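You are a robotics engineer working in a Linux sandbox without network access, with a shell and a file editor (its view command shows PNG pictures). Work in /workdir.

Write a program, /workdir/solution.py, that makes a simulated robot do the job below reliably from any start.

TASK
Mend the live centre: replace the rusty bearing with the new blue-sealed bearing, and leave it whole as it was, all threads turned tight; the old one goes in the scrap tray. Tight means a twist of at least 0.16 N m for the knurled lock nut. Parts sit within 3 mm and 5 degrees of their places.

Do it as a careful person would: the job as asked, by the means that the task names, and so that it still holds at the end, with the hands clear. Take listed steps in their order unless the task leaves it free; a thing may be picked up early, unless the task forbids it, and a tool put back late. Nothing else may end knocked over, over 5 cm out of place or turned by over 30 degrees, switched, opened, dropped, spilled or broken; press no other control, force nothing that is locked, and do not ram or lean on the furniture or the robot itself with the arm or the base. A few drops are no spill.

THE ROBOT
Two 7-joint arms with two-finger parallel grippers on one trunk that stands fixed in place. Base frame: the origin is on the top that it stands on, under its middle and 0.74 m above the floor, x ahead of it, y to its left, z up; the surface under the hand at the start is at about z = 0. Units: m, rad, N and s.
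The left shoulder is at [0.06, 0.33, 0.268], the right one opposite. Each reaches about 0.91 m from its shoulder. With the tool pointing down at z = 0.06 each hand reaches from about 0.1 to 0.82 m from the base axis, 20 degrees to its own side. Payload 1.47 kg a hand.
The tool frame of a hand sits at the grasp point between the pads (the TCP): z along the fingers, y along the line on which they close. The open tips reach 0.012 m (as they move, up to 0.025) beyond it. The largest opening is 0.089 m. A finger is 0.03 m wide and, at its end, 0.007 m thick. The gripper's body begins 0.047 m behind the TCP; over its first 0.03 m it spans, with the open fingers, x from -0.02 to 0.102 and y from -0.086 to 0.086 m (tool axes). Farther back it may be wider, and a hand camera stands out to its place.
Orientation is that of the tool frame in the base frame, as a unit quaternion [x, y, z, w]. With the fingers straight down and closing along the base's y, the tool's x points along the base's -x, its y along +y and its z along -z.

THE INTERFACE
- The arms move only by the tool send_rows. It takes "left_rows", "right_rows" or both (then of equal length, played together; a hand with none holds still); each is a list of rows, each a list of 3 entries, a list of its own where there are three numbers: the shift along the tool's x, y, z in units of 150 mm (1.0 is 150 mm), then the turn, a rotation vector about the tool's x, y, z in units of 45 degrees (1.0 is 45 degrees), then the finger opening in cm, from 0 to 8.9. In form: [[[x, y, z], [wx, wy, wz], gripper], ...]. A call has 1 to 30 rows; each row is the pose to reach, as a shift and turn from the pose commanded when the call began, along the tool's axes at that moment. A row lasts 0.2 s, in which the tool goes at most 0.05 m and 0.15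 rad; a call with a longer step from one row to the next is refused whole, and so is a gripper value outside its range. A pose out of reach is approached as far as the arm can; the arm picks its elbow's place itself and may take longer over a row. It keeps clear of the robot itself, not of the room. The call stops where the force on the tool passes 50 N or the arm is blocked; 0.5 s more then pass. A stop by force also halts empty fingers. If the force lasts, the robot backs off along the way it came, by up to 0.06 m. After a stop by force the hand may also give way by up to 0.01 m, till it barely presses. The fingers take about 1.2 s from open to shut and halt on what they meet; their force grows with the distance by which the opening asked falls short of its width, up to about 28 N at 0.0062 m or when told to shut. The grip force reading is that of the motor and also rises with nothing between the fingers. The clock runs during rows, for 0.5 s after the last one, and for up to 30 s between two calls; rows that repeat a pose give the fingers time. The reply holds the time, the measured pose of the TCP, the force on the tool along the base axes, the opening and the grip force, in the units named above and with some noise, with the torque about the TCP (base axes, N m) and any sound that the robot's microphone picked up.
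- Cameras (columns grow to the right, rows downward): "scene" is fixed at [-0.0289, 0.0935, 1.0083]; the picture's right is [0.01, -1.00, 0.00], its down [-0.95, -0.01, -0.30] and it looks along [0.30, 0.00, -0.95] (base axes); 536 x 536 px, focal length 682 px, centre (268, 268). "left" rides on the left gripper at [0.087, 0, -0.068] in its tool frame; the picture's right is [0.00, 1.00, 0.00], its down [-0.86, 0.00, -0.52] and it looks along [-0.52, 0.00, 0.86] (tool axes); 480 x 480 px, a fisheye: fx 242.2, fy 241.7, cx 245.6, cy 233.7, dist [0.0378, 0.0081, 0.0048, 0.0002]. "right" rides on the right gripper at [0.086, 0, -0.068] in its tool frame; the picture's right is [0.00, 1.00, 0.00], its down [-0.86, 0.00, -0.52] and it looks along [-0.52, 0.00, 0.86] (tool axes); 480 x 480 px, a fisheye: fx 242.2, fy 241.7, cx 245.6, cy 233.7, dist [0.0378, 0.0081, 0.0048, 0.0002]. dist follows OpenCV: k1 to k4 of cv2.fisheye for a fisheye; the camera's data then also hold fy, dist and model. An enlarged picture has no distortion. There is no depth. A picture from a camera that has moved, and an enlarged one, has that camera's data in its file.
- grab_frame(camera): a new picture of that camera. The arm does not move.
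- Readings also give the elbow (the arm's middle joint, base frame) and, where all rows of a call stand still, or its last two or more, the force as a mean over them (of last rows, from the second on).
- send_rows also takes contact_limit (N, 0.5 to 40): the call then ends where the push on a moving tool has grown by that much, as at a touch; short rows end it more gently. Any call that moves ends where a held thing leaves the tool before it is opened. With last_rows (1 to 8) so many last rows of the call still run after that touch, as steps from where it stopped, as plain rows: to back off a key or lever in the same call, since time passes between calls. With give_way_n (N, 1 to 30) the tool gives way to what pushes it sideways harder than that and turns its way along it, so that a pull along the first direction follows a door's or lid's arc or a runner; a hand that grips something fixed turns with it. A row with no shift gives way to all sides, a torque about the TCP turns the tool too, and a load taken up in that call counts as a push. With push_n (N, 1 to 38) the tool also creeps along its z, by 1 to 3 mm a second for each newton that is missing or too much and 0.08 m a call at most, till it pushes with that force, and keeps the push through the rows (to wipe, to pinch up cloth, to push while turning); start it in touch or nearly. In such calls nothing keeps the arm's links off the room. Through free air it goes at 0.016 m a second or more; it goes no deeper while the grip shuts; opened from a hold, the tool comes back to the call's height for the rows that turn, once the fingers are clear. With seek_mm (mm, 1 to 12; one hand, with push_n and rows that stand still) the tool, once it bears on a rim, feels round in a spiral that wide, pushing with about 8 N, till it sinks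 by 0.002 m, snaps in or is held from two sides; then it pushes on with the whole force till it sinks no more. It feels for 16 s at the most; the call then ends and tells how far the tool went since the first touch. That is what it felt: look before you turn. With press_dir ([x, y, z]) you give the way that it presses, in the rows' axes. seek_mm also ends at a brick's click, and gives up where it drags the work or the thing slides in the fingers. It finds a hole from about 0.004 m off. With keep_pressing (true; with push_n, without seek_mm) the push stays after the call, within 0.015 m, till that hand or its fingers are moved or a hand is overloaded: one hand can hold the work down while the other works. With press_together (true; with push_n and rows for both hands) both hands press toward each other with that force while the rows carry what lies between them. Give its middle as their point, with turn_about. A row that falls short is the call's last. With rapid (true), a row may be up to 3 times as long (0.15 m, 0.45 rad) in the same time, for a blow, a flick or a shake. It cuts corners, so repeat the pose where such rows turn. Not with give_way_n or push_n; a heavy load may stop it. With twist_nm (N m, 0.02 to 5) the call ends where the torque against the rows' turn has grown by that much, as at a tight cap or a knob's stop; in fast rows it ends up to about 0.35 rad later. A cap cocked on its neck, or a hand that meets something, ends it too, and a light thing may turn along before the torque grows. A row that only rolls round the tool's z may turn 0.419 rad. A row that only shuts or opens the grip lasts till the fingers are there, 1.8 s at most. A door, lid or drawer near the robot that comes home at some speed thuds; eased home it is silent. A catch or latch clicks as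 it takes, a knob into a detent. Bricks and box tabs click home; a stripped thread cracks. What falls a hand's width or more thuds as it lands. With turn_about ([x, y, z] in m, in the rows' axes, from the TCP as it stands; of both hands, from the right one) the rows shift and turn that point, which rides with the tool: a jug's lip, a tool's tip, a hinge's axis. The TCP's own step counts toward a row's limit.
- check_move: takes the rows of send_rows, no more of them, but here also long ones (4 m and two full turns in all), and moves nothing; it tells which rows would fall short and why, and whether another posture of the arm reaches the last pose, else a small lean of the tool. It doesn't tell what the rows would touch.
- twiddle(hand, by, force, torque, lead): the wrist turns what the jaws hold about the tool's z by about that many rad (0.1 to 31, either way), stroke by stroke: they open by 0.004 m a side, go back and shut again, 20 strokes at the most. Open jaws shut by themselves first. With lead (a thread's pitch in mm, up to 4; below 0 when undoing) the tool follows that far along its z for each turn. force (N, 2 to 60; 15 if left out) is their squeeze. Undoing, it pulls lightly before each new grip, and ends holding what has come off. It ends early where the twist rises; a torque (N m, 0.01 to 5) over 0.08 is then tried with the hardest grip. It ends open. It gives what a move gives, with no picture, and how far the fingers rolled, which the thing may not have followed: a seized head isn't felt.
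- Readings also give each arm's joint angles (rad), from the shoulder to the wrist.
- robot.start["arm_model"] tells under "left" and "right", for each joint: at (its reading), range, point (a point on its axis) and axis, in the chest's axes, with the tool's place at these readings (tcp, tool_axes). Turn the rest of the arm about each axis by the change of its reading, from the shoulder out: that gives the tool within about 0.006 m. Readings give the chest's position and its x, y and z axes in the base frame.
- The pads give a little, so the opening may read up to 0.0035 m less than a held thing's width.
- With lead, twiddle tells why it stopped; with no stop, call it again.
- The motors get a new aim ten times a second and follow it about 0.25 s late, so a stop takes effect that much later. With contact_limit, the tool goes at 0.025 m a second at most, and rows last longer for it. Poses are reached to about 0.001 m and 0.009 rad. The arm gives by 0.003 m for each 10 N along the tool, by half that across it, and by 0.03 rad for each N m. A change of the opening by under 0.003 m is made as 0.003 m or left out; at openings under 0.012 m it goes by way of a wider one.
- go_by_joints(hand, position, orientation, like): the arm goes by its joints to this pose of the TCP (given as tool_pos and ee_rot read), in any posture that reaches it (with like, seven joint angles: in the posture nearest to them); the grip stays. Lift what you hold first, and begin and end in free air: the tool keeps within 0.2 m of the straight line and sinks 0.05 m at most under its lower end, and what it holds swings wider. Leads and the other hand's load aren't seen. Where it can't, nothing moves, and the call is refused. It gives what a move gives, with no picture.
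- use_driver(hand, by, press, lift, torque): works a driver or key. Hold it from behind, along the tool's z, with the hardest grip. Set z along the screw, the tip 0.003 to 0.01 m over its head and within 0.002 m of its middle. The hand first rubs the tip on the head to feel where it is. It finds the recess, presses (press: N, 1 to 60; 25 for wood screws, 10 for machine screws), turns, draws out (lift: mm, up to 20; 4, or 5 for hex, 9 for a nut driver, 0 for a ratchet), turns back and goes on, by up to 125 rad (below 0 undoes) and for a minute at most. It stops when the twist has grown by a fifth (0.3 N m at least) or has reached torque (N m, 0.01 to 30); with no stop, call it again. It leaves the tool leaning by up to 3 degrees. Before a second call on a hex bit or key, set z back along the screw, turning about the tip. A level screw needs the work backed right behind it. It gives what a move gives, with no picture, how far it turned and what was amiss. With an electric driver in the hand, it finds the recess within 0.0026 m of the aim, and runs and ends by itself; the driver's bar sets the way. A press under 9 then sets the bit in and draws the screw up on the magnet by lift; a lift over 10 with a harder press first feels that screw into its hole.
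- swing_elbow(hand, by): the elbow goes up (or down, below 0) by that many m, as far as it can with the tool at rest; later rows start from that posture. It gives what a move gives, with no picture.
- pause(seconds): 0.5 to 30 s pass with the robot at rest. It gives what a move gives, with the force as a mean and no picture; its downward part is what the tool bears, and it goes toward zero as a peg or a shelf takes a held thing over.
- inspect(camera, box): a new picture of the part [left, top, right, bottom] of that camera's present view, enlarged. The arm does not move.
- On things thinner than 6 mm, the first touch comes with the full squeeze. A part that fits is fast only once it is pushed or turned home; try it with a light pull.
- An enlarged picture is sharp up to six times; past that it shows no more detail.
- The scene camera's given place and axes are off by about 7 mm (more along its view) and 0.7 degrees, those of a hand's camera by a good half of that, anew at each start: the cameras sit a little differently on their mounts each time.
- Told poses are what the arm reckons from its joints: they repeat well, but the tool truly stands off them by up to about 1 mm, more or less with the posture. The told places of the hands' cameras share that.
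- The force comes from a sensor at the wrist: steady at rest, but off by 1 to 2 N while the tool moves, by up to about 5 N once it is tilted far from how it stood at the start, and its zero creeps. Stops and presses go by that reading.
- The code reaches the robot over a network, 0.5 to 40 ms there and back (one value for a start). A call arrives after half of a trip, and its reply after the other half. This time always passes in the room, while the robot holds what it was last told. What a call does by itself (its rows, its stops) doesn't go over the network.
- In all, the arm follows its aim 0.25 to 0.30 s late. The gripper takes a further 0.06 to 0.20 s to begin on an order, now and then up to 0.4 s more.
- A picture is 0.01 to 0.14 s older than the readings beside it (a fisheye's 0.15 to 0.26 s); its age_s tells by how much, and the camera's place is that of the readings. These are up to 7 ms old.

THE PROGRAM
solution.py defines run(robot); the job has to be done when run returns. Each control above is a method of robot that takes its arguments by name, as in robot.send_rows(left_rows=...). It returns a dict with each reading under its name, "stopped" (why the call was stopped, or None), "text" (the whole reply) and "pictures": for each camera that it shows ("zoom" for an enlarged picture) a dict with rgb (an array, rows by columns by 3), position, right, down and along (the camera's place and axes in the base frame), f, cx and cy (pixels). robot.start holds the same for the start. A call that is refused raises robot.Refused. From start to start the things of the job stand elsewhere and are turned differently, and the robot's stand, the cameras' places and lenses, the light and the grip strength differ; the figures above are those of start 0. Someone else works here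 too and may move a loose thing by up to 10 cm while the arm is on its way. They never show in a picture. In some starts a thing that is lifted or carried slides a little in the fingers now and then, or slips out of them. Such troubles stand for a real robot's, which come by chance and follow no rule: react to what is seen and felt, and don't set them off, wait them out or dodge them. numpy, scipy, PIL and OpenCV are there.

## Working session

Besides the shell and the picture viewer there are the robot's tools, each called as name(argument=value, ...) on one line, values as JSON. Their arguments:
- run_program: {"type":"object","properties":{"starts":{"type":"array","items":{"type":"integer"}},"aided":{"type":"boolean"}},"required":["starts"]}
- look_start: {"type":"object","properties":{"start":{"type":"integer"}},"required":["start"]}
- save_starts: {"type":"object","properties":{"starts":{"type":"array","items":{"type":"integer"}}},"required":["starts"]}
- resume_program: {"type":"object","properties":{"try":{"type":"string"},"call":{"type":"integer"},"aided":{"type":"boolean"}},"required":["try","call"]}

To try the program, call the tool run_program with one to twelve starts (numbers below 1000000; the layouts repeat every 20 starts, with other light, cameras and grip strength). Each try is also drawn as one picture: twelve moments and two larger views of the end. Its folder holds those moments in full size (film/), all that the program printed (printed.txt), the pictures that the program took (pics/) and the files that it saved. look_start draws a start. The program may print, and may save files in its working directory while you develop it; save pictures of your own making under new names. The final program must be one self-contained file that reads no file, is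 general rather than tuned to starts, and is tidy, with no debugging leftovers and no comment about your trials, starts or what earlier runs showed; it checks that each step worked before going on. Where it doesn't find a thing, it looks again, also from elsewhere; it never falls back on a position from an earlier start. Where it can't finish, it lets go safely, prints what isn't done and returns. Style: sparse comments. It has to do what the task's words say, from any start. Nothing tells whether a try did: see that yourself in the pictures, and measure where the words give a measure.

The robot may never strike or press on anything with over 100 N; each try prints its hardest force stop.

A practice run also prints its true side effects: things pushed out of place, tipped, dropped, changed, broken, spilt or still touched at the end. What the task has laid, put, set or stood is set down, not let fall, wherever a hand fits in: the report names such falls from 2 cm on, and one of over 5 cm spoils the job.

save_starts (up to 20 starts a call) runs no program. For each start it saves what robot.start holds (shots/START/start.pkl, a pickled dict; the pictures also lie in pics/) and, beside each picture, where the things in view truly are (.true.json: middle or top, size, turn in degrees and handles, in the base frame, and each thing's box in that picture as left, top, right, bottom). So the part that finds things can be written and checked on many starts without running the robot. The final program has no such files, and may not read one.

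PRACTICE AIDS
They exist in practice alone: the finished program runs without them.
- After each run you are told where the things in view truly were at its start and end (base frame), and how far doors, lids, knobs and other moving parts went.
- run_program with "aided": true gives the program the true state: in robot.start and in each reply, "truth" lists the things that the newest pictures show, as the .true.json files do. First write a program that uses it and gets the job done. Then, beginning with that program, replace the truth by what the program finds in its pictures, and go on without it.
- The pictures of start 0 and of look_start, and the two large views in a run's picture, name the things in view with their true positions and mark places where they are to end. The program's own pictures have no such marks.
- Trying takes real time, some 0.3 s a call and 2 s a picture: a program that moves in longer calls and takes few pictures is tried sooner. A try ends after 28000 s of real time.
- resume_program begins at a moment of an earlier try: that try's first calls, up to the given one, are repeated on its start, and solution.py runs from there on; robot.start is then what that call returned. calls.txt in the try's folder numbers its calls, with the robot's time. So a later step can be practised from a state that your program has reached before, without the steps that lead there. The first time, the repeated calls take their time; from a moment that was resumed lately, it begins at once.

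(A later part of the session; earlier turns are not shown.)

```bash
cd /workdir; cat dev/p4.py
```

```text
# ---------------------------------------------------------------- the job

HOVER = 0.112
STROKE = 2.5
QUARTER = np.pi / 2
TIGHT = 0.16
PITCHES = [0, -0.2, 0.2, -0.4, 0.4, -0.55, 0.55, -0.7, 0.7, -0.85, 0.85]
SHIFTS = [0, -0.006, 0.006, -0.011, 0.011]
HEADINGS = np.arange(6) * np.pi / 3
FLAT = np.array([1.0, 1.0, 0.0])


def axis_in_hand(part, rots):
    """The part's axis in the tool's axes. Unless it is sided, the end nearer to the hand counts as its top."""
    axes = part.frame[:, 2] @ rots
    return axes * np.where(part.sided | (axes @ [0.3, 0, -1] > 0), 1, -1)[..., None]


def landing(part, axes):
    """The pitch at which the hand puts a part down, and the tilt at which that will rest: on foot, side or head."""
    skew, endwise = np.arctan2(axes[..., 0], -axes[..., 2]), abs(axes[..., 1]) > 0.7
    low, high, slack = (-0.45, 0.87, 0.72) if part.squat else (-0.7, 1.2, 0.2)
    lean = abs(skew - np.clip(skew, low, high))
    tilt = np.select([endwise, lean < slack, lean < QUARTER + 0.3], [QUARTER, 0, QUARTER], np.pi)
    return np.clip(skew - np.copysign(tilt, skew), low, high) * ~endwise, tilt


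def pick_poses(part, pitches=(0,), shifts=(0,)):
    """Tool poses that take a part with the ends of the pads, and how awkward each is."""
    middle, axis = part.solid()[0], part.frame[:, 2]
    tilt = np.arccos(np.clip(axis[2], -1, 1))
    headings, foot = np.arange(16) * np.pi / 8, middle + (part.hold - TIP - part.height / 2) * UP
    if np.sin(tilt) > 0.1:
        endwise = part.squat and abs(axis[2]) < 0.2
        headings = np.arctan2(axis[1], axis[0]) + QUARTER * np.arange(0, 4, 1 if endwise else 2)
        foot = middle - 0.65 * part.rest(tilt) * UP - (0 if part.squat else 0.008) * axis
    heading, shift, pitch = lattice(headings, shifts, pitches).reshape(-1, 3).T
    rots = rz(heading) @ DOWN @ ry(pitch)
    slope, axes = rots[:, 2, :1], axis_in_hand(part, rots)
    foot = foot + shift[:, None] * rz(heading)[:, :, 0] + UP * (0.015 * abs(slope) - 0.016 * slope ** 2)
    places = foot - TIP * rots[:, :, 2] + 0.016 * slope * rots[:, :, 0]
    skew = np.arccos(np.clip(-axes[:, 2], -1, 1))
    return places, rots, tilt + skew + landing(part, axes)[1] + abs(slope[:, 0]) / 2 + 40 * abs(shift)


def put_poses(grip, bases, frames):
    rots = frames @ DOWN @ ry(np.arctan2(grip[1][0], -grip[1][2]))
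    return bases - rots @ grip[0], rots


class Job:
    def __init__(self, robot):
        self.link = Link(robot)
        self.arms = [Arm(self.link, name) for name in ('left', 'right')]
        self.things = make_things()
        self.plate, self.tray, self.spindle, self.cone, self.nut, self.red, self.spacer, self.rusty, self.blue = self.things
        self.stack = [self.spindle, self.rusty, self.spacer, self.red, self.nut, self.cone]
        self.arm = self.room = self.pilot = None
        self.zooms, self.blocked, self.shunned = [], [], []
        self.centred = False

    def steps(self):
        yield 'find the live centre', self.survey
        for part in (self.cone, self.nut, self.red, self.spacer):
            yield f'take off the {part.name}', lambda part=part: self.persist(self.put_by, part)
        yield 'put the rusty bearing in the scrap tray', lambda: self.persist(self.scrap, self.rusty)
        for part in (self.blue, self.spacer, self.red, self.nut, self.cone):
            yield f'fit the {part.name}', lambda part=part: self.persist(self.fit_on, part)

    # Finding things

    def others(self, thing):
        return [other for other in (self.things if isinstance(thing, Part) else (self.plate, self.tray))
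                if other.base is not None and other is not thing]

    def spot(self, thing, views, middle, reach, step=0.0025, least=0.48):
        finds = [find for view in views for find in search([view], thing, self.others(thing), middle, reach, step)]
        score, base, frame = max(finds, key=lambda find: find[0], default=(0, None, None))
        if score > least:
            thing.base, thing.frame = base, frame
        return score > least

    def glance(self):
        scene = View(self.link('grab_frame', camera='scene')['pictures']['scene'])
        return [scene, *[arm.look() for arm in self.arms]]

    def survey(self):
        pictures = self.link.readings['pictures']
        views = [View(pictures['scene']), *[View(pictures[arm.name], arm.pose()) for arm in self.arms]]
        for roll in (0.9, 0.9, 0.9, None):
            if self.spot(self.plate, views, [0.25, 0], 0.8):
                break
            if roll is None:
                raise Trouble('the live centre is not to be seen')
            for arm in self.arms:
                arm.line(arm.pos + 0.03 * UP, rz(-roll * arm.sign * np.sign(arm.read('joint angles')[6])) @ arm.rot)
            views = self.glance()
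        self.room = Room(self.plate.base, self.arms)
        self.take_in(views)
        self.choose_arm()
        self.calibrate()

    def take_in(self, views):
        for view in views:
            self.room.add_view(view)
        self.set_axis(self.plate.base)
        for thing in (self.tray, self.blue):
            self.spot(thing, views, self.plate.base, 0.5)
        for thing in (self.plate, self.tray, self.blue):
            if thing.base is not None:
                self.room.account_for(thing.solid())
        self.room.raise_walls(self.plate)

    def choose_arm(self):
        """Takes the arm that reaches everything most easily and moves the other one out of its way."""
        places = [thing.base for thing in (self.plate, self.tray, self.blue) if thing.base is not None]

        def effort(arm):
            ranges = np.linalg.norm((places - arm.shoulder)[:, :2], axis=1)
            awkward = (ranges - 0.42) ** 2 + 5 * np.maximum(abs(ranges - 0.45) - 0.21, 0)
            return arm.effort(arm.posture(*pick_poses(self.rusty)[:2])).min() + awkward.sum()

        self.arm, idle = sorted(self.arms, key=effort)
        self.pilot = Pilot(self.arm, idle, self.room, self.things)
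        pilot = Pilot(idle, self.arm, self.room, self.things)
        spots = np.concatenate([ring(radius, 0.48, 15, 1.85) for radius in (0.27, 0.33, 0.4)])
        spots, rots = np.repeat(idle.shoulder * FLAT + spots, len(YAWS), 0), np.tile(YAWS @ DOWN, (len(spots), 1, 1))
        joints = idle.posture(spots, rots)
        middles, radii = idle.spheres(joints, idle.opening)
        gap = np.min([distance(middles, rod(self.arm.shoulder + 0.2 * UP, place + 0.45 * UP, 0.0)) for place in places], 0)
        nearness = (np.maximum(0.45 + radii - gap, 0) ** 2).sum(-1)
        pilot.hover(spots, rots, 0.0, idle.opening, 15 * nearness)

    def tour(self, middle, headings, radius, height):
        """Yields views of a place from those of the headings that the hand can get to."""
        places = middle * FLAT + rz(headings) @ [radius, 0, height]
        rots = rz(headings + np.pi) @ DOWN
        joints = self.arm.posture(places, rots)
        cost = self.pilot.strain(joints, self.arm.opening)
        order = [k for k in np.argsort(joints[:, 6]) if cost[k] < np.clip(np.sort(cost)[1] + 0.1, 2, 10)]
        gaps = abs(joints[order, 6] - self.arm.read('joint angles')[6])
        for k in order[::-1] if order and gaps[-1] < gaps[0] else order:
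            if self.pilot.travel(places[k], rots[k]):
                view = self.arm.look()
                self.room.add_view(view)
                yield view

    def calibrate(self):
        """Finds the spindle's axis, and with it how the hand's camera sits on its mount."""
        arm, plate = self.arm, self.plate
        views = []
        for view in self.tour(plate.base, np.linspace(-1.75, 1.75, 5), 0.15, 0.34):
            views.append(view)
            self.zooms.append(arm.zoom(view, plate.base + 0.04 * UP, 0.1))
        if not self.spot(plate, views, plate.base, 0.1):
            raise Trouble('the live centre is not to be seen from above')
        self.take_in(views)
        for view in self.tour(plate.base, np.arange(5) * np.pi * 0.4, 0.0, 0.17):
            self.zooms.append(arm.zoom(view, plate.base + 0.04 * UP, 0.095))
        if self.fit_mount(0.02, (0.012, 0.008, 0.005, 0.003, 0.0015, 0.0015)) < 0.4:
            raise Trouble('the live centre does not look as it should')
        for view in views:
            view.remount(arm.mount)
        self.take_in(views)

    def fit_mount(self, doubt, reaches):
        arm, plate = self.arm, self.plate

        def model(x):
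            base = np.array([x[6], x[7], 0.0])
            for zoom in self.zooms:
                zoom.remount(x[:6])
            return [edge for zoom in self.zooms for edge in plate.edges(zoom, base, rz(x[8]) @ plate.frame)
                    + self.cone.edges(zoom, base + self.cone.seat * UP, np.eye(3))]

        spread = np.array([0.004] * 3 + [0.008] * 3 + [doubt, doubt, 0.2])
        x, share = fit(model, [*arm.mount, *plate.base[:2], 0], spread, reaches)
        arm.mount, plate.frame = x[:6], rz(x[8]) @ plate.frame
        self.set_axis(np.array([x[6], x[7], 0.0]))
        return share

    def set_axis(self, base):
        self.plate.base = base
        for part in self.stack:
            part.base, part.frame = base + part.seat * UP, np.eye(3)

    def confirm(self, thing):
        """Looks whether a thing still stands upright in its place, and measures that in an enlarged picture."""
        view = self.arm.look()
        zoom = self.arm.zoom(view, thing.solid()[0], thing.size + 0.03)
        if not self.spot(thing, [view, zoom], thing.base, 0.025, 0.001, 0.7 if thing is self.tray else 0.4):
            return False
        x, share = fit(lambda x: thing.edges(zoom, thing.base + [x[0], x[1], 0], rz(x[2]) @ thing.frame), np.zeros(3),
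                       np.array([0.01, 0.01, 0.2 if thing is self.tray else 1e-4]), (0.006, 0.003, 0.0015, 0.001))
        thing.base, thing.frame = thing.base + [x[0], x[1], 0], rz(x[2]) @ thing.frame
        return share > 0.35

    def hunt(self, thing):
        """Looks all round for a thing that may have moved or fallen, and closely at whatever may be it."""
        last, thing.base = self.plate.base if thing.base is None else thing.base, None
        others, finds = self.others(thing), []
        middles = last, self.plate.base, *self.plate.base + ring(0.25, count=4)
        for middle, least in zip(middles, (0.4, 0.3, 0.3, 0.3, 0.25, 0.2)):
            pairs = [(view, self.arm.zoom(view, middle * FLAT, 0.16)) for view in self.tour(middle, HEADINGS, 0.1, 0.3)]
            for views, reach in zip(zip(*pairs), (0.55, 0.18)):
                finds += [(score, base + thing.height / 2 * frame[:, 2], frame)
                          for score, base, frame in search(views, thing, others, middle, reach, 0.004, 2, True)]
            finds.sort(key=lambda find: find[0])
            while finds and finds[-1][0] > least:
                _, centre, frame = finds.pop()
                if self.room.gap(centre[None] + 0.1 * UP) > 0 and self.examine(thing, centre, frame):
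                    return
                others.append(replace(self.spindle, base=centre * FLAT, radius=0.008))
                finds = [find for find in finds if np.linalg.norm(find[1] - centre) > 0.015]
        raise Trouble(f'the {thing.name} is not to be found')

    def examine(self, thing, middle, frame):
        """Looks at a place from close by, in case of doubt twice. Returns whether the thing is there, and notes how."""
        zooms = []
        for headings, radius, height in ((HEADINGS, 0.095, 0.22), (HEADINGS + 0.5, 0.175, 0.33)):
            zooms += [self.arm.zoom(view, middle, thing.size + 0.05)
                      for view in self.tour(middle, headings, radius - thing.size, height)]
            score, base, frame = locate(zooms, thing, self.others(thing), middle, frame)
            middle = base + thing.height / 2 * frame[:, 2]
            if len(zooms) > 3 and not 0.33 < score < 0.7:
                break
        if score > 0.47:
            thing.base, thing.frame = base, frame
        return score > 0.47

    # Handling parts

    def lower(self, pos, guarded=0.035, limit=5, step=0.003):
        """Goes forward to a place, the last part of the way by feel. Returns how far short of it the hand stopped."""
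        arm = self.arm
        way = arm.rot[:, 2]
        if (pos - arm.pos) @ way < guarded or arm.line(pos - guarded * way):
            arm.line(pos, step=step, contact_limit=limit)
        return (pos - arm.pose()[0]) @ way

    def rise(self, height):
        if height > self.arm.pos[2] + 0.002:
            self.arm.line(self.arm.pos - self.arm.rot[:, 2] * (height - self.arm.pos[2]), step=0.015)

    def take(self, part, pos):
        arm = self.arm
        self.blocked.append((pos, arm.rot))
        if self.lower(pos, 2 * part.size + 0.01) > 0.003:
            raise Mishap(f'the fingers met something on the way to the {part.name}')
        arm.still(opening=0.0)
        axis = axis_in_hand(part, arm.rot)
        if not -0.005 < arm.excess(part, axis) < 0.0013:
            raise Mishap(f'the fingers have not closed on the {part.name} as they should')
        self.blocked.pop()
        arm.held, self.centred = part, False
        arm.grip = (part.solid()[0] - arm.pos) @ arm.rot * [1, 0, 1] - part.height / 2 * axis, axis

    def centre(self, part):
        """Grips a standing part again after a quarter turn, which leaves it in the middle of the hand."""
        arm = self.arm
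        first = arm.pose()[0]
        arm.opening = 2 * part.radius + 0.012
        arm.follow([(arm.pos, arm.rot, arm.opening), *self.roll(QUARTER)])
        arm.still(opening=0.0)
        second, rot = arm.pose()
        arm.grip, self.centred = (np.array([(first - second) @ rot[:, 0], 0, arm.grip[0][2]]), -UP), True

    def release(self):
        arm, part = self.arm, self.arm.held
        pos, rot = arm.pose()
        part.base, part.frame = pos + rot @ arm.grip[0], np.eye(3)
        arm.held = None
        arm.still(opening=2 * part.radius + 0.014)
        self.rise(max(HOVER, part.base[2] + part.height) + part.hold)

    def pull_off(self, part):
        arm = self.arm
        arm.still(1, 2 * part.radius + 0.016)
        places, rots, _ = pick_poses(part)
        lift = max(HOVER - part.base[2], 0.02)
        best = self.pilot.hover(places, rots, max(lift, part.height - part.hold + 0.035), arm.opening, spare=self.stack)
        self.take(part, places[best])
        self.stack.remove(part)
        if not arm.line(places[best] + lift * UP, step=0.005):
            self.release()
            raise Mishap(f'the {part.name} does not come off')

    def hover_to_pick(self, part):
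        """Returns where the hand has to go forward to, and whether it has room for a quarter turn there."""
        places, rots, awkward = pick_poses(part, PITCHES, SHIFTS)
        turning = self.pilot.turning_cost(places, rots, QUARTER, 2 * part.radius + 0.012, [part]) + 100 * awkward
        sides = np.outer([-1, 1], part.radius + np.array([0.002, 0.006])).ravel()
        swept = places[:, None] + lattice([-0.012, 0.012], sides, [0.019]).reshape(-1, 3) @ rots.transpose(0, 2, 1)
        gap = clearance(self.others(part), swept).min(1)
        slanted = rots[:, 2, 2] > -0.998
        extra = np.where(turning < 1, turning, 3 + 3 * awkward + 3 * slanted * (part.frame[2, 2] > 0.99))
        extra += np.maximum(4 - 700 * gap, 0) ** 2
        for place, rot in self.blocked:
            extra = extra + 15 * np.exp(-np.linalg.norm(places - place, axis=1) / 0.006 - abs(rots - rot).max((1, 2)) / 0.4)
        best = self.pilot.hover(places, rots, HOVER, self.arm.opening, extra, [part])
        return places[best], turning[best] < 1

    def pick_up(self, part):
        self.arm.still(1, 2 * part.radius + 0.018)
        if part.base is None:
            self.hunt(part)
        elif part.frame[2, 2] > 0.99:
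            self.hover_to_pick(part)
            if not self.confirm(part):
                self.hunt(part)
        place, roomy = self.hover_to_pick(part)
        self.take(part, place)
        if roomy:
            self.centre(part)
        else:
            self.shunned.append(place * FLAT)
        self.rise(self.arm.pos[2] + HOVER)

    def fetch(self, part):
        if self.arm.held:
            return
        if part not in self.stack:
            self.pick_up(part)
        elif part is self.nut:
            self.unscrew()
        else:
            self.pull_off(part)

    def set_down(self, pos):
        short = self.lower(pos + 0.005 * self.arm.rot[:, 2], 0.03, 4)
        if not 0.0005 < short < 0.018:
            raise Mishap(f'the {self.arm.held.name} was not felt to land')
        self.release()

    def free_spots(self, part):
        """The best places on the bench for putting a part by, and their costs."""
        spots = self.plate.base + np.concatenate([ring(radius, count=24) for radius in np.arange(0.1, 0.44, 0.03)])
        room = np.min([distance(spots, thing.solid()) - 0.03 * (thing is self.cone) for thing in self.others(part)], 0)
        room = np.minimum(room, self.room.gap(spots + 0.01 * UP)) - part.radius - 0.03 * (part is self.cone)
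        reach = np.linalg.norm((spots - self.arm.shoulder)[:, :2], axis=1)
        ways = np.linspace(self.arm.pos * FLAT, spots, 8) + 0.25 * UP
        narrows = np.maximum(0.1 - clearance([self.room, self.pilot.other], ways), 0).mean(0)
        lengths = np.linalg.norm(spots - self.plate.base, axis=1) + np.linalg.norm(ways[-1] - ways[0], axis=1)
        cost = (np.maximum(5 - 100 * room, 0) ** 2 + 5 * lengths + 100 * narrows
                + 100 * np.maximum(abs(reach - 0.45) - 0.17, 0))
        for spot in self.shunned:
            cost += 20 * (np.linalg.norm(spots - spot, axis=1) < 0.05)
        keep = np.argsort(cost)[:120]
        return spots[keep], cost[keep]

    def park(self, part):
        """Puts a part on the bench, as upright as the grip allows. One that is set on its rim is left to settle."""
        arm = self.arm
        spots, extra = self.free_spots(part)
        spots, flat = np.repeat(spots, len(YAWS), 0), np.tile(YAWS @ DOWN, (len(spots), 1, 1))
        opening = 2 * part.radius + 0.024
        retaking = self.pilot.turning_cost(spots + part.hold * UP, flat, QUARTER, opening)
        retaking += self.pilot.approach_cost(spots + part.hold * UP, flat, HOVER, opening)
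        extra = extra + np.minimum(2 * retaking.reshape(len(extra), -1).min(1), 30)
        base, axis = arm.grip
        pitch, tilt = landing(part, axis)
        rots = flat @ ry(pitch)
        axes = rots @ axis
        places = spots + part.rest(np.arccos(np.clip(axes[0, 2], -1, 1))) * UP - rots @ (base + part.height / 2 * axis)
        places[:, 2] = np.maximum(places[:, 2], TIP * np.cos(pitch) + 0.015 * abs(np.sin(pitch)))
        best = self.pilot.hover(places, rots, HOVER, opening, np.repeat(extra, len(YAWS)))
        self.shunned.append(spots[best])
        self.set_down(places[best])
        part.frame = rz(np.arctan2(axes[best, 1], axes[best, 0])) @ ry(tilt)
        part.base = self.shunned.pop() + part.rest(tilt) * UP - part.height / 2 * part.frame[:, 2]

    def put_by(self, part):
        """Stands a part on the bench, by way of its side if it is held the wrong way round."""
        for _ in range(4):
            self.fetch(part)
            self.park(part)
            if part.frame[2, 2] > 0.99:
                return
        raise Mishap(f'the {part.name} could not be stood up')

    def hover_over_tray(self, part):
        arm, tray = self.arm, self.tray
        leans = np.repeat([0, -0.15, 0.15, -0.3, 0.3, -0.45, 0.45], len(YAWS))
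        frames = turn(leans[:, None] * unit(np.cross(UP, tray.base - arm.shoulder))) @ np.tile(YAWS, (7, 1, 1))
        floor = UP * (tray.floor + part.radius * np.sin(abs(leans)))[:, None]
        places, rots = put_poses(arm.grip, tray.base + floor, frames)
        extra = 4 * abs(leans) + 2 * (rots[:, :, 1] @ tray.frame[:, 1]) ** 2
        return places[self.pilot.hover(places, rots, HOVER, 2 * part.radius + 0.014, extra, [tray])]

    def is_scrapped(self, part):
        return (not self.arm.held and self.tray.base is not None and self.tray.covers(part.base)
                and part.solid()[0][2] < self.tray.floor + part.height)

    def scrap(self, part):
        tray = self.tray
        self.fetch(part)
        if self.arm.grip[1][2] > -0.9:
            self.put_by(part)
            self.pick_up(part)
        if tray.base is None:
            self.hunt(tray)
        self.hover_over_tray(part)
        if not self.confirm(tray):
            self.hunt(tray)
        self.set_down(self.hover_over_tray(part))
        part.base[2] = tray.floor
        if not self.confirm(tray):
            self.hunt(tray)
        if not self.is_scrapped(part):
            raise Mishap(f'the {part.name} is not in the tray')

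    def fit_on(self, part):
        self.fetch(part)
        if not self.centred:
            self.put_by(part)
            self.pick_up(part)
        self.centred = False
        if self.arm.grip[1][2] > -0.998:
            raise Mishap(f'the {part.name} could not be taken from straight above')
        if part is self.nut:
            self.screw_on()
        else:
            self.slide_on(part)
        self.release()
        if not self.feel_for(part) or abs(part.base[2] - part.seat) > 0.0025:
            raise Mishap(f'the {part.name} does not lie on its seat')

    def slide_on(self, part):
        """Lowers a part over the spindle. Where it catches on a shoulder, feels round for the way on."""
        arm = self.arm
        places, rots = put_poses(arm.grip, self.plate.base + (part.seat - 0.003) * UP, YAWS)
        best = self.pilot.hover(places, rots, HOVER - part.seat + 0.003, 2 * part.radius + 0.014, spare=self.stack)
        seat = places[best]
        for width in (3, 3, 5):
            if self.lower(seat, 1, 8, 0.002) > 0.005:
                arm.still(5, push_n=10, seek_mm=width)
            if arm.pos[2] < seat[2] + 0.009:
                return
            arm.line(seat * FLAT + (arm.pos[2] + 0.005) * UP, rots[best])
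        raise Mishap(f'the {part.name} does not go down to its seat')

    def feel_for(self, part):
        """Feels for a part with the fingertips astride the spindle. Returns whether it is there, and notes how high."""
        arm = self.arm
        below = self.plate.base + (part.seat + part.shoulder + TIP - 0.006) * UP
        lift = SPINDLE_TOP + 0.03 - part.seat
        self.rise(below[2] + lift)
        arm.still(1, 0.024)
        self.stack = [other for other in self.stack if other is not part]
        part.base, part.frame = self.plate.base + SPINDLE_TOP * UP, np.eye(3)
        self.pilot.hover(np.tile(below, (len(YAWS), 1)), YAWS @ DOWN, lift, arm.opening, spare=[*self.stack, part])
        short = self.lower(below, 1)
        self.rise(below[2] + lift)
        part.base[2] = part.seat + short - 0.006
        if short > 0.003:
            self.stack.append(part)
        return short > 0.003

    # The nut

    def roll(self, angle, step=0.418, lead=0.0):
        """Poses that turn the hand about the upright, anticlockwise from above, rising by the lead at each turn."""
        arm = self.arm
        angles = np.linspace(0, angle, int(abs(angle) / step) + 2)[1:]
        return [(arm.pos + lead * a / (2 * np.pi) * UP, rz(a) @ arm.rot, arm.opening) for a in angles]

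    def hover_for_nut(self, angle):
        """Goes over the spindle, turned so that the wrist is free for a stroke."""
        arm, nut = self.arm, self.nut
        rots = YAWS @ DOWN
        places = self.plate.base + nut.seat * UP - rots @ (arm.grip[0] if arm.held else nut.hold * UP)
        turning = self.pilot.turning_cost(places, rots, angle, 0.045, self.stack)
        self.pilot.hover(places, rots, HOVER - nut.seat, 0.045, turning, self.stack)

    def regrip(self, rot, height):
        """Opens the hand, turns it back and shuts it on the nut again. Returns the force and twist while it was open."""
        arm = self.arm
        arm.opening = 2 * self.nut.radius + 0.012
        back = self.roll(Rotation.from_matrix(rot @ arm.rot.T).as_rotvec()[2])
        pos = self.plate.base + (height + self.nut.hold) * UP
        arm.follow([(arm.pos, arm.rot, arm.opening), *back, (pos, rot, arm.opening)])
        zero = arm.read('wrist_force')[2], arm.read('ft_torque')[2]
        arm.still(1, 0.0)
        return zero

    def unscrew(self):
        arm, nut = self.arm, self.nut
        arm.still(1, 2 * nut.radius + 0.014)
        self.hover_for_nut(STROKE)
        start, weight = arm.rot, arm.read('wrist_force')[2]
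        self.take(nut, nut.base + nut.hold * UP)
        height, centres = nut.base[2], []
        for stroke in range(26):
            before = arm.pose()[0]
            poses = self.roll(STROKE, 0.418 if stroke else 0.12, PITCH)
            arm.follow([*poses, *[(poses[-1][0] + 0.003 * UP, *poses[-1][1:])] * 3])
            height = min(height + PITCH * STROKE / (2 * np.pi), SPINDLE_TOP)
            if weight - arm.read('wrist_force')[2] < 3 and arm.line(arm.pos + 0.012 * UP, step=0.002, contact_limit=6):
                self.stack.remove(nut)
                arm.grip = nut.hold * UP, -UP
                self.fit_mount(1e-6, (0.003, 0.0015, 0.0015))
                self.rise(HOVER + nut.hold)
                return
            # A nut that sits off the hand's axis leads the hand round the spindle's.
            after, rot = arm.pose()
            chord = start[:, 0] - rot[:, 0]
            offset = (after - before) @ chord / (chord @ chord)
            centres.append((before + after + offset * (start[:, 0] + rot[:, 0])) / 2)
            self.set_axis(np.mean(centres[len(centres) // 2:], 0) * FLAT)
            weight, _ = self.regrip(start, height)
        self.release()
        raise Mishap('the lock nut does not come off')

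    def screw_on(self):
        arm, nut = self.arm, self.nut
        self.hover_for_nut(-STROKE)
        start, height = arm.rot, SPINDLE_TOP
        if self.lower(arm.pos + (nut.seat + 0.003 - HOVER) * UP, 1, 4, 0.002) < 0.004:
            arm.grip = arm.grip[0] - nut.height * UP, UP
            raise Mishap('the lock nut slides over the thread, so it may be upside down')
        for stroke in range(26):
            free = arm.follow(self.roll(-STROKE, 0.418 if stroke else 0.1, PITCH), twist_nm=0.12)
            height = max(height - free * PITCH * STROKE / (2 * np.pi), nut.seat)
            _, zero = self.regrip(start, height)
            if not free:
                if self.tighten(zero):
                    return
                self.regrip(start, height)
        self.release()
        raise Mishap('the lock nut does not come tight')

    def tighten(self, zero):
        """Turns on in small steps and reads the twist at rest. Returns whether the nut has borne enough of it."""
        most = 0.0
        for _ in range(35):
            self.arm.follow(self.roll(-0.04) * 3)
            most = max(most, self.arm.read('ft_torque')[2] - zero)
            if most > 2 * TIGHT:
                break
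        print(f'The lock nut has taken {most:.2f} N m.')
        return most > 1.4 * TIGHT

    # Seeing it through

    def persist(self, step, part):
        for attempt in range(12):
            try:
                if attempt:
                    self.recover(part)
                return step(part)
            except Mishap as mishap:
                print(f'Trying again: {mishap}.')
        if not (part is self.rusty and self.is_scrapped(part)):
            raise Trouble(f'the {part.name} could not be handled')
        self.rise(HOVER + part.hold)

    def recover(self, part):
        """Backs off and, unless the hand still holds the part, finds out where it has got to."""
        arm, last = self.arm, part.base
        if arm.held:
            self.rise(HOVER + part.hold)
            return
        if not arm.opening:
            arm.still(1, 2 * part.radius + 0.016)
        if not self.feel_for(part):
            part.base = last
            self.hunt(part)

    def withdraw(self):
        """Puts down what the hand may still hold and takes the hand clear."""
        arm = self.arm
        with suppress(Mishap):
            if arm.held:
                self.rise(HOVER + arm.held.hold)
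                self.park(arm.held)
        with suppress(Mishap):
            if arm.held:
                arm.line(arm.pos * FLAT, step=0.003, contact_limit=4)
                self.release()
        self.rise(0.22)


def run(robot):
    job = Job(robot)
    steps = list(job.steps())
    try:
        while steps:
            steps[0][1]()
            steps.pop(0)
        print('The live centre is mended.')
    except (Trouble, Mishap, robot.Refused) as trouble:
        print(f'Giving up: {trouble}. Not done: {"; ".join(name for name, _ in steps)}.')
    if job.arm:
        job.withdraw()
```

```bash
cd /workdir; cat dev/t23.py; echo ------; cat dev/t22.py; echo ------; cat dev/dbg.py; echo -----; cat dev/x4.py dev/x5.py; ls shots | tr '\n' ' '; ls runs | tail -30 | tr '\n' ' '
```

```text
import sys,os,pickle
sys.path.insert(0,'/workdir'); os.chdir('/tmp')
exec(open('/workdir/dev/clean.py').read())
np.set_printoptions(precision=2, suppress=True, linewidth=250)
class Stop(Exception): pass
def blame(self,joints):
    arm=self.arm
    middles,radii=arm.spheres(joints,arm.opening)
    obs={'other':self.other.gap(middles),**{'solid%d'%k:distance(middles,s) for k,s in enumerate(self.room.solids)},
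         **{'wall%d'%k:o-middles@w for k,(w,o) in enumerate(self.room.walls)}}
    return ' '.join('%s:%.0f'%(k,1000*(v-radii).min()) for k,v in obs.items() if (v-radii).min()<0.01)
def hover(self, places, rots, lift, opening, extra=0.0, spare=()):
    arm=self.arm
    joints = arm.posture(places, rots)
    a=self.strain(joints, opening, spare)
    cost = 2*a + extra + 0.1 * np.nan_to_num(abs(joints - arm.read('joint angles')).max(-1))
    k=np.argmin(cost)
    print(S,'idle',arm.name,'from',arm.pos,'to',places[k],'cost %.1f (%.1f %.1f)'%(cost[k],a[k],extra[k]),joints[k],blame(self,joints[k]),'plate',J.plate.base[:2],'walls',[round(float(o-w@arm.shoulder),2) for w,o in self.room.walls])
    if len(sys.argv)==2:
        for p in np.unique(places.round(3),axis=0):
            m=np.nonzero(abs(places-p).max(1)<0.002)[0]; k=m[np.argmin(cost[m])]
            print('   ',p,'cost %.1f (%.1f %.1f)'%(cost[k],a[k],extra[k]),blame(self,joints[k]))
    raise Stop
Pilot.hover=hover
for S in sys.argv[1:]:
    class R:
        start=pickle.load(open('/workdir/shots/%s/start.pkl'%S,'rb'))
        Refused=Exception
    J=Job(R())
    try: J.survey()
    except Stop: pass
    except AttributeError: print(S,'plate not seen at first')
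------
import sys,os
sys.path.insert(0,'/workdir'); os.chdir('/tmp')
exec(open('/workdir/dev/clean.py').read()+open('/workdir/dev/dbg.py').read())
print=_print
class R:
    start={}
    Refused=Exception
j=load_state(R(),'/workdir/runs/%s/state_%s.pkl'%tuple(sys.argv[1:3]))
arm=j.arm; pilot=j.pilot
print('at',arm.pos,arm.read('joint angles'),arm.held and arm.held.name,[ (t.name,t.base) for t in j.things]); print('walls',j.room.walls)
def blame(joints,opening,spare=()):
    middles,radii=arm.spheres(joints,opening)
    things=[t for t in j.things if t.base is not None and t not in (arm.held,*spare)]
    obs={'other':pilot.other.gap(middles),**{t.name:t.gap(middles) for t in things},**{'solid%d'%k:distance(middles,s) for k,s in enumerate(j.room.solids)},
         **{'wall%d'%k:o-middles@w for k,(w,o) in enumerate(j.room.walls)}}
    room=j.room.gap(middles); obs['cells']=np.where(room<np.min([v for k,v in obs.items() if k[:4] in('soli','wall')],0)-1e-9,room,9)
    out=[]
    for k,v in obs.items():
        for s in np.nonzero(v-radii<0.01)[0]: out.append('%s:s%d:%.0f'%(k,s,1000*(v[s]-radii[s])))
    return ' '.join(out)+' effort %.1f'%arm.effort(joints)
def hover(self, places, rots, lift, opening, extra=0.0, spare=()):
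    behind = places - lift * rots[:, :, 2]
    joints = arm.posture(behind, rots)
    a,b=self.cost(places, rots, opening, spare), self.strain(joints, opening, spare)
    cost = a+b + extra
    cost = cost + 0.1 * np.nan_to_num(abs(joints - arm.read('joint angles')).max(-1))
    ex=extra+0*cost
    for k in np.argsort(cost)[:int(sys.argv[4]) if len(sys.argv)>4 else 6]:
        print('%.2f (%.1f %.1f %.1f)'%(cost[k],a[k],b[k],ex[k]),places[k],'pitch %.2f'%np.arcsin(rots[k][2,0]),joints[k].round(2),'|',blame(arm.posture(places[k],rots[k]),opening,spare))
    k=np.argmin(cost); pos,rot=behind[k],rots[k]
    for height in (0, 0.17, 0.2, 0.25, 0.33, 0.42):
        stops = [(np.append(at[:2], height), axes) for at, axes in ((arm.pos, arm.rot), (pos, rot)) if at[2] < height - 0.01] + [(pos, rot)]
        js = [arm.read('joint angles'), *[arm.posture(*stop) for stop in stops]]
        path = np.concatenate([np.linspace(*leg, 30) for leg in zip(js, js[1:])])
        strain = self.strain(path, arm.opening)
        print(height,'max %.2f mean %.2f'%(strain.max(),strain.mean()),np.argmax(strain),blame(path[np.argmax(strain)],arm.opening))
    sys.exit()
Pilot.hover=hover
exec(sys.argv[3])
------


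# ======== DEBUG TAIL
import functools, pickle, traceback
np.set_printoptions(precision=4, suppress=True, linewidth=200)
TRUE = {}
_print, _LOG = print, []
def print(*a):
    s = ' '.join(str(x) for x in a).replace('array', '').replace('np.float64', '')
    if not _LOG: _LOG.append(open('log.txt', 'w'))
    _LOG[0].write(s + '\n'); _LOG[0].flush()
    if s.startswith(('Trying', 'Giving', 'The ', 'FAIL')): _print(s[:150])
JOB = []
VERBOSE = 1
SAVE = 0
_T0 = time.time()
def _key(name):
    if 'valve' in name: return name
    for k in ('cone', 'blue', 'rusty', 'spacer', 'nut', 'tray', 'leaflet'):
        if k in name: return k
    return 'red' if 'bearing' in name else name
def _absorb(reply):
    for t in reply.get('truth', []) or []:
        if 'centre' in t: TRUE[_key(t['name'])] = dict(t, clock=JOB[0].link.readings['clock'] if JOB else 0)
_call = Link.__call__
def _logged(self, control, **a):
    if time.time() - _T0 > 5400: raise SystemExit('real time')
    try: r = _call(self, control, **a)
    except self.robot.Refused as e:
        self.calls_left += 1
        print('      REFUSED', control, e); raise
    _absorb(r)
    if SAVE and control in ('grab_frame', 'inspect'):
        pickle.dump(dict(pictures=r['pictures'], truth=r.get('truth'), pose=JOB[0].arm.pose(), mount=JOB[0].arm.mount, things=[(t.base, t.frame) for t in JOB[0].things],
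                         stack=[JOB[0].things.index(t) for t in JOB[0].stack]), open('shot_%d.pkl' % (1500 - self.calls_left), 'wb'))
    n = 1500 - self.calls_left
    if control in ('send_rows', 'go_by_joints') and (VERBOSE or r['stopped']):
        h = a.get('hand') or ('left' if 'left_rows' in a else 'right')
        R = Rotation.from_quat(r[h + '_ee_rot']).as_matrix()
        print('      #%d %.1f %s%s p=%s yaw=%.0f tilt=%.1f F=%s Tz=%.3f w=%.4f %s %s' % (n, r['clock'], control[:4], len(a.get(h + '_rows', [])) or '', r[h + '_tool_pos'],
              np.degrees(np.arctan2(R[1, 0], R[0, 0])), np.degrees(np.arccos(min(1, -R[2, 2]))), r[h + '_wrist_force'], r[h + '_ft_torque'][2], r[h + '_grip_width'],
              {k: v for k, v in a.items() if k in ('contact_limit', 'twist_nm', 'push_n', 'seek_mm')} or '', (r['stopped'] or '')[:60]))
    if control == 'check_move' and 'every row is in reach' not in r['text']: print('      CHECK', r['text'][:300])
    for line in r['text'].split('\n'):
        if any(w in line.lower() for w in ('sound', 'heard', 'thud', 'crack', 'click', 'microphone')): print('      SOUND', line)
    return r
Link.__call__ = _logged
def _cmp(thing):
    t = TRUE.get(_key(thing.name))
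    if t is None or thing.base is None: return ''
    return 'est %s true %s tilt %s z %s @%.0f err %s' % (thing.base, t['centre'], t['tilt'], t['foot_top_z'], t['clock'], np.round((thing.solid()[0] - t['centre']) * 1000, 1))
def _wrap(cls, name, after=None):
    f = getattr(cls, name)
    @functools.wraps(f)
    def g(self, *a, **k):
        th = a[0] if a and isinstance(a[0], (Part, Box)) else None
        if after is None: print('>>', name, th.name if th else '', 't=%.0f' % JOB[0].link.readings['clock'], '#%d' % (1500 - JOB[0].link.calls_left))
        r = f(self, *a, **k)
        if after: after(self, r, th, a)
        return r
    setattr(cls, name, g)
_init = Job.__init__
def _newinit(self, robot):
    _init(self, robot); JOB[:] = [self]; _absorb(robot.start)
Job.__init__ = _newinit
for _n in ('pull_off', 'pick_up', 'park', 'scrap', 'fit_on', 'unscrew', 'screw_on', 'recover', 'centre', 'hunt', 'put_by'): _wrap(Job, _n)
_wrap(Job, 'spot', lambda s, r, th, a: a[3] > 0.03 and print('   spot', th.name, r, _cmp(th)))
_wrap(Job, 'confirm', lambda s, r, th, a: print('   confirm', th.name, r, _cmp(th)))
_wrap(Job, 'examine', lambda s, r, th, a: print('   examine', th.name, r, a[1], _cmp(th), th.frame[:, 2] if r else ''))
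_search = search
def search(views, thing, others, middle, reach, step, votes=1, fallen=False):
    t0 = time.time(); r = _search(views, thing, others, middle, reach, step, votes, fallen)
    if fallen:
        print('   search', thing.name, len(views), 'views', reach, '%.1fs' % (time.time() - t0), [('%.2f' % s, b + thing.height / 2 * f[:, 2], f[:, 2].round(2)) for s, b, f in r])
        pickle.dump(dict(views=[(v.picture, v.tool, v.bench) for v in views], mount=JOB[0].arm.mount, thing=JOB[0].things.index(thing), things=[(t.base, t.frame) for t in JOB[0].things],
                         args=(middle, reach, step, votes, fallen), truth=TRUE.get(_key(thing.name))), open('search_%d.pkl' % (1500 - JOB[0].link.calls_left), 'wb'))
    elif reach < 0.03: print('   score', thing.name, ['%.2f' % s for s, b, f in r])
    return r
_fit = fit
def fit(*a):
    r = _fit(*a); print('   share %.2f' % r[1]); return r
def _cal(s, r, th, a):
    print('   calibrated', s.arm.name, r, s.arm.mount, _cmp(s.cone), 'walls', [(w.round(2), round(o - w @ s.plate.base, 2)) for w, o in s.room.walls])
    s.room.gap(np.zeros((1, 3)))
    h = ((s.room.field < 0) * np.arange(1, s.room.free.shape[2] + 1)).max(2)
    cv2.imwrite('room.png', cv2.resize(cv2.applyColorMap((h[::-1, ::-1] * 9).astype(np.uint8), cv2.COLORMAP_JET), None, fx=4, fy=4, interpolation=0))
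_wrap(Job, 'calibrate', _cal)
_wrap(Pilot, 'hover', lambda s, r, th, a: print('   hover', s.arm.name, s.arm.pos, 'strain %.2f' % s.cost(a[0][r], a[1][r], a[3], s.things), 'q', s.arm.read('joint angles')))

_wrap(Job, 'fit_mount', lambda s, r, th, a: print('   mount', r, s.arm.mount, s.plate.base))
_wrap(Job, 'feel_for', lambda s, r, th, a: print('   felt', th.name, r, '%.1f mm over its seat' % (1000 * (th.base[2] - th.seat))))
def save_state(j):
    a = j.arm
    d = dict(things=[(t.base, t.frame) for t in j.things], stack=[j.things.index(t) for t in j.stack], arm=a.name,
             arms=[(b.mount, b.pos, b.rot, b.opening, b.held and j.things.index(b.held), b.grip) for b in j.arms],
             v2=1, free=np.packbits(j.room.free), walls=j.room.walls, mid=j.room.cells[0, 0, 0] + 0.6, model=j.link.readings['arm_model'], left=j.link.calls_left, centred=j.centred,
             readings={k: v for k, v in j.link.readings.items() if k != 'pictures'})
    pickle.dump(d, open('state_%d.pkl' % (1500 - j.link.calls_left), 'wb'))
def load_state(robot, f):
    d = pickle.load(open(f, 'rb'))
    class Shim:
        start = dict(d['readings'], **robot.start)
        def __getattr__(s, k): return getattr(robot, k)
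    j = Job(Shim()); j.link.calls_left = d['left']
    for t, (b, fr) in zip(j.things, d['things']): t.base, t.frame = b, fr
    j.stack = [j.things[k] for k in d['stack']]
    for b, (m, p, r, o, h, g) in zip(j.arms, d['arms']): b.mount, b.pos, b.rot, b.opening, b.held, b.grip = m, p, r, o, h and j.things[h], g and (g[0], g[1][:, 2] if g[1].ndim == 2 else g[1])
    j.arm, idle = sorted(j.arms, key=lambda b: b.name != d['arm'])
    j.room = Room(d['mid'], j.arms); j.room.free = np.unpackbits(d['free'])[:j.room.free.size].reshape(j.room.free.shape) > 0; j.room.walls = [(w, o - 0.08 * (not d.get('v2'))) for w, o in d['walls']]
    j.pilot = Pilot(j.arm, idle, j.room, j.things); j.zooms = []; j.centred = d.get('centred', False)
    return j
def peek(j, tag=''):
    j.arm.look(); a = j.arm
    if a.held:
        pos, rot = a.pose(); t = TRUE.get(_key(a.held.name))
        mid = pos + rot @ (a.grip[0] + a.grip[1] * a.held.height / 2)
        print('   PEEK', tag, a.held.name, 'true-expected (tool axes, mm)', np.round(rot.T @ (t['centre'] - mid) * 1000, 1), 'tilt', t['tilt'], 'z', t['foot_top_z'], '@%.0f' % t['clock'])
_fetch = Job.fetch
def _newfetch(self, part):
    save_state(self); _fetch(self, part); save_state(self)
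Job.fetch = _newfetch
_hover = Pilot.hover
def _newhover(self, *a, **k):
    r = _hover(self, *a, **k)
    if self.arm.held and 'truth' in self.arm.link.readings: peek(JOB[0])
    return r
Pilot.hover = _newhover
-----
def run(robot):
    j = load_state(robot, '/workdir/runs/%s/state_%d.pkl' % (RUN, K))
    steps = list(j.steps())[FIRST:LAST]
    try:
        while steps:
            steps[0][1](); steps.pop(0)
        print('The steps are done.')
    except (Trouble, Mishap, robot.Refused) as trouble:
        print(f'Giving up: {trouble}.')
    j.withdraw()

# ======== practice only: lets parts fall on the way, to exercise the recovery
import os
_rng = np.random.default_rng(int.from_bytes(os.urandom(4), 'little'))
_ARMED, _COUNT = [False], {}
_fetch2 = Job.fetch
def _armfetch(self, part):
    _fetch2(self, part)
    _COUNT[part] = _COUNT.get(part, 0)
    _ARMED[0] = _rng.random() < PDROP.get(_key(part.name), 0.5) and _COUNT[part] < 2
Job.fetch = _armfetch
_swing = Arm.swing
def _dropswing(self, pos, rot):
    far = np.linalg.norm((pos - self.pos)[:2])
    if self.held and _ARMED[0] and far > 0.03:
        _ARMED[0] = False; _COUNT[self.held] += 1
        count = int(np.linalg.norm(pos - self.pos) / 0.025) + 1
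        way = Rotation.from_matrix(rot @ self.rot.T).as_rotvec()
        way *= min(1, 0.12 * count / (np.linalg.norm(way) + 1e-9)) * _rng.uniform()
        k = _rng.integers(count + 1)
        poses = [(self.pos + min(1, (i + 1) / count) * (pos - self.pos), turn(min(1, (i + 1) / count) * way) @ self.rot, 0.0 if i < k else 2 * self.held.radius + 0.003) for i in range(min(k + 2, 30))]
        print('The test lets the', self.held.name, 'fall at', k, 'of', count, poses[-1][0].round(3))
        self.follow(poses)
        self.still(3, 0.0)
    return _swing(self, pos, rot)
Arm.swing = _dropswing
_hunt2 = Job.hunt
def _saidhunt(self, thing):
    _hunt2(self, thing)
    t = TRUE.get(_key(thing.name))
    print('The hunt ends: %s at %s tilt %.0f true %s' % (thing.name, thing.solid()[0].round(3), np.degrees(np.arccos(min(1, thing.frame[2, 2]))), t and (t['centre'], t['tilt'])))
Job.hunt = _saidhunt
0 1 10 11 114 12 13 134 14 15 16 17 18 19 2 3 34 4 5 54 6 7 74 8 81 84 85 87 88 9 90 94 98 026_start102 026_start104 026_start105 026_start106 026_start107 026_start109 026_start110 026_start118 026_start154 027_start81 028_start81 029_start34 030_start34 031_start121 031_start123 031_start125 031_start127 031_start128 031_start132 031_start138 031_start174 032_start174 033_start125 033_start132 033_start138 033_start141 033_start144 033_start147 033_start148 033_start194 
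```

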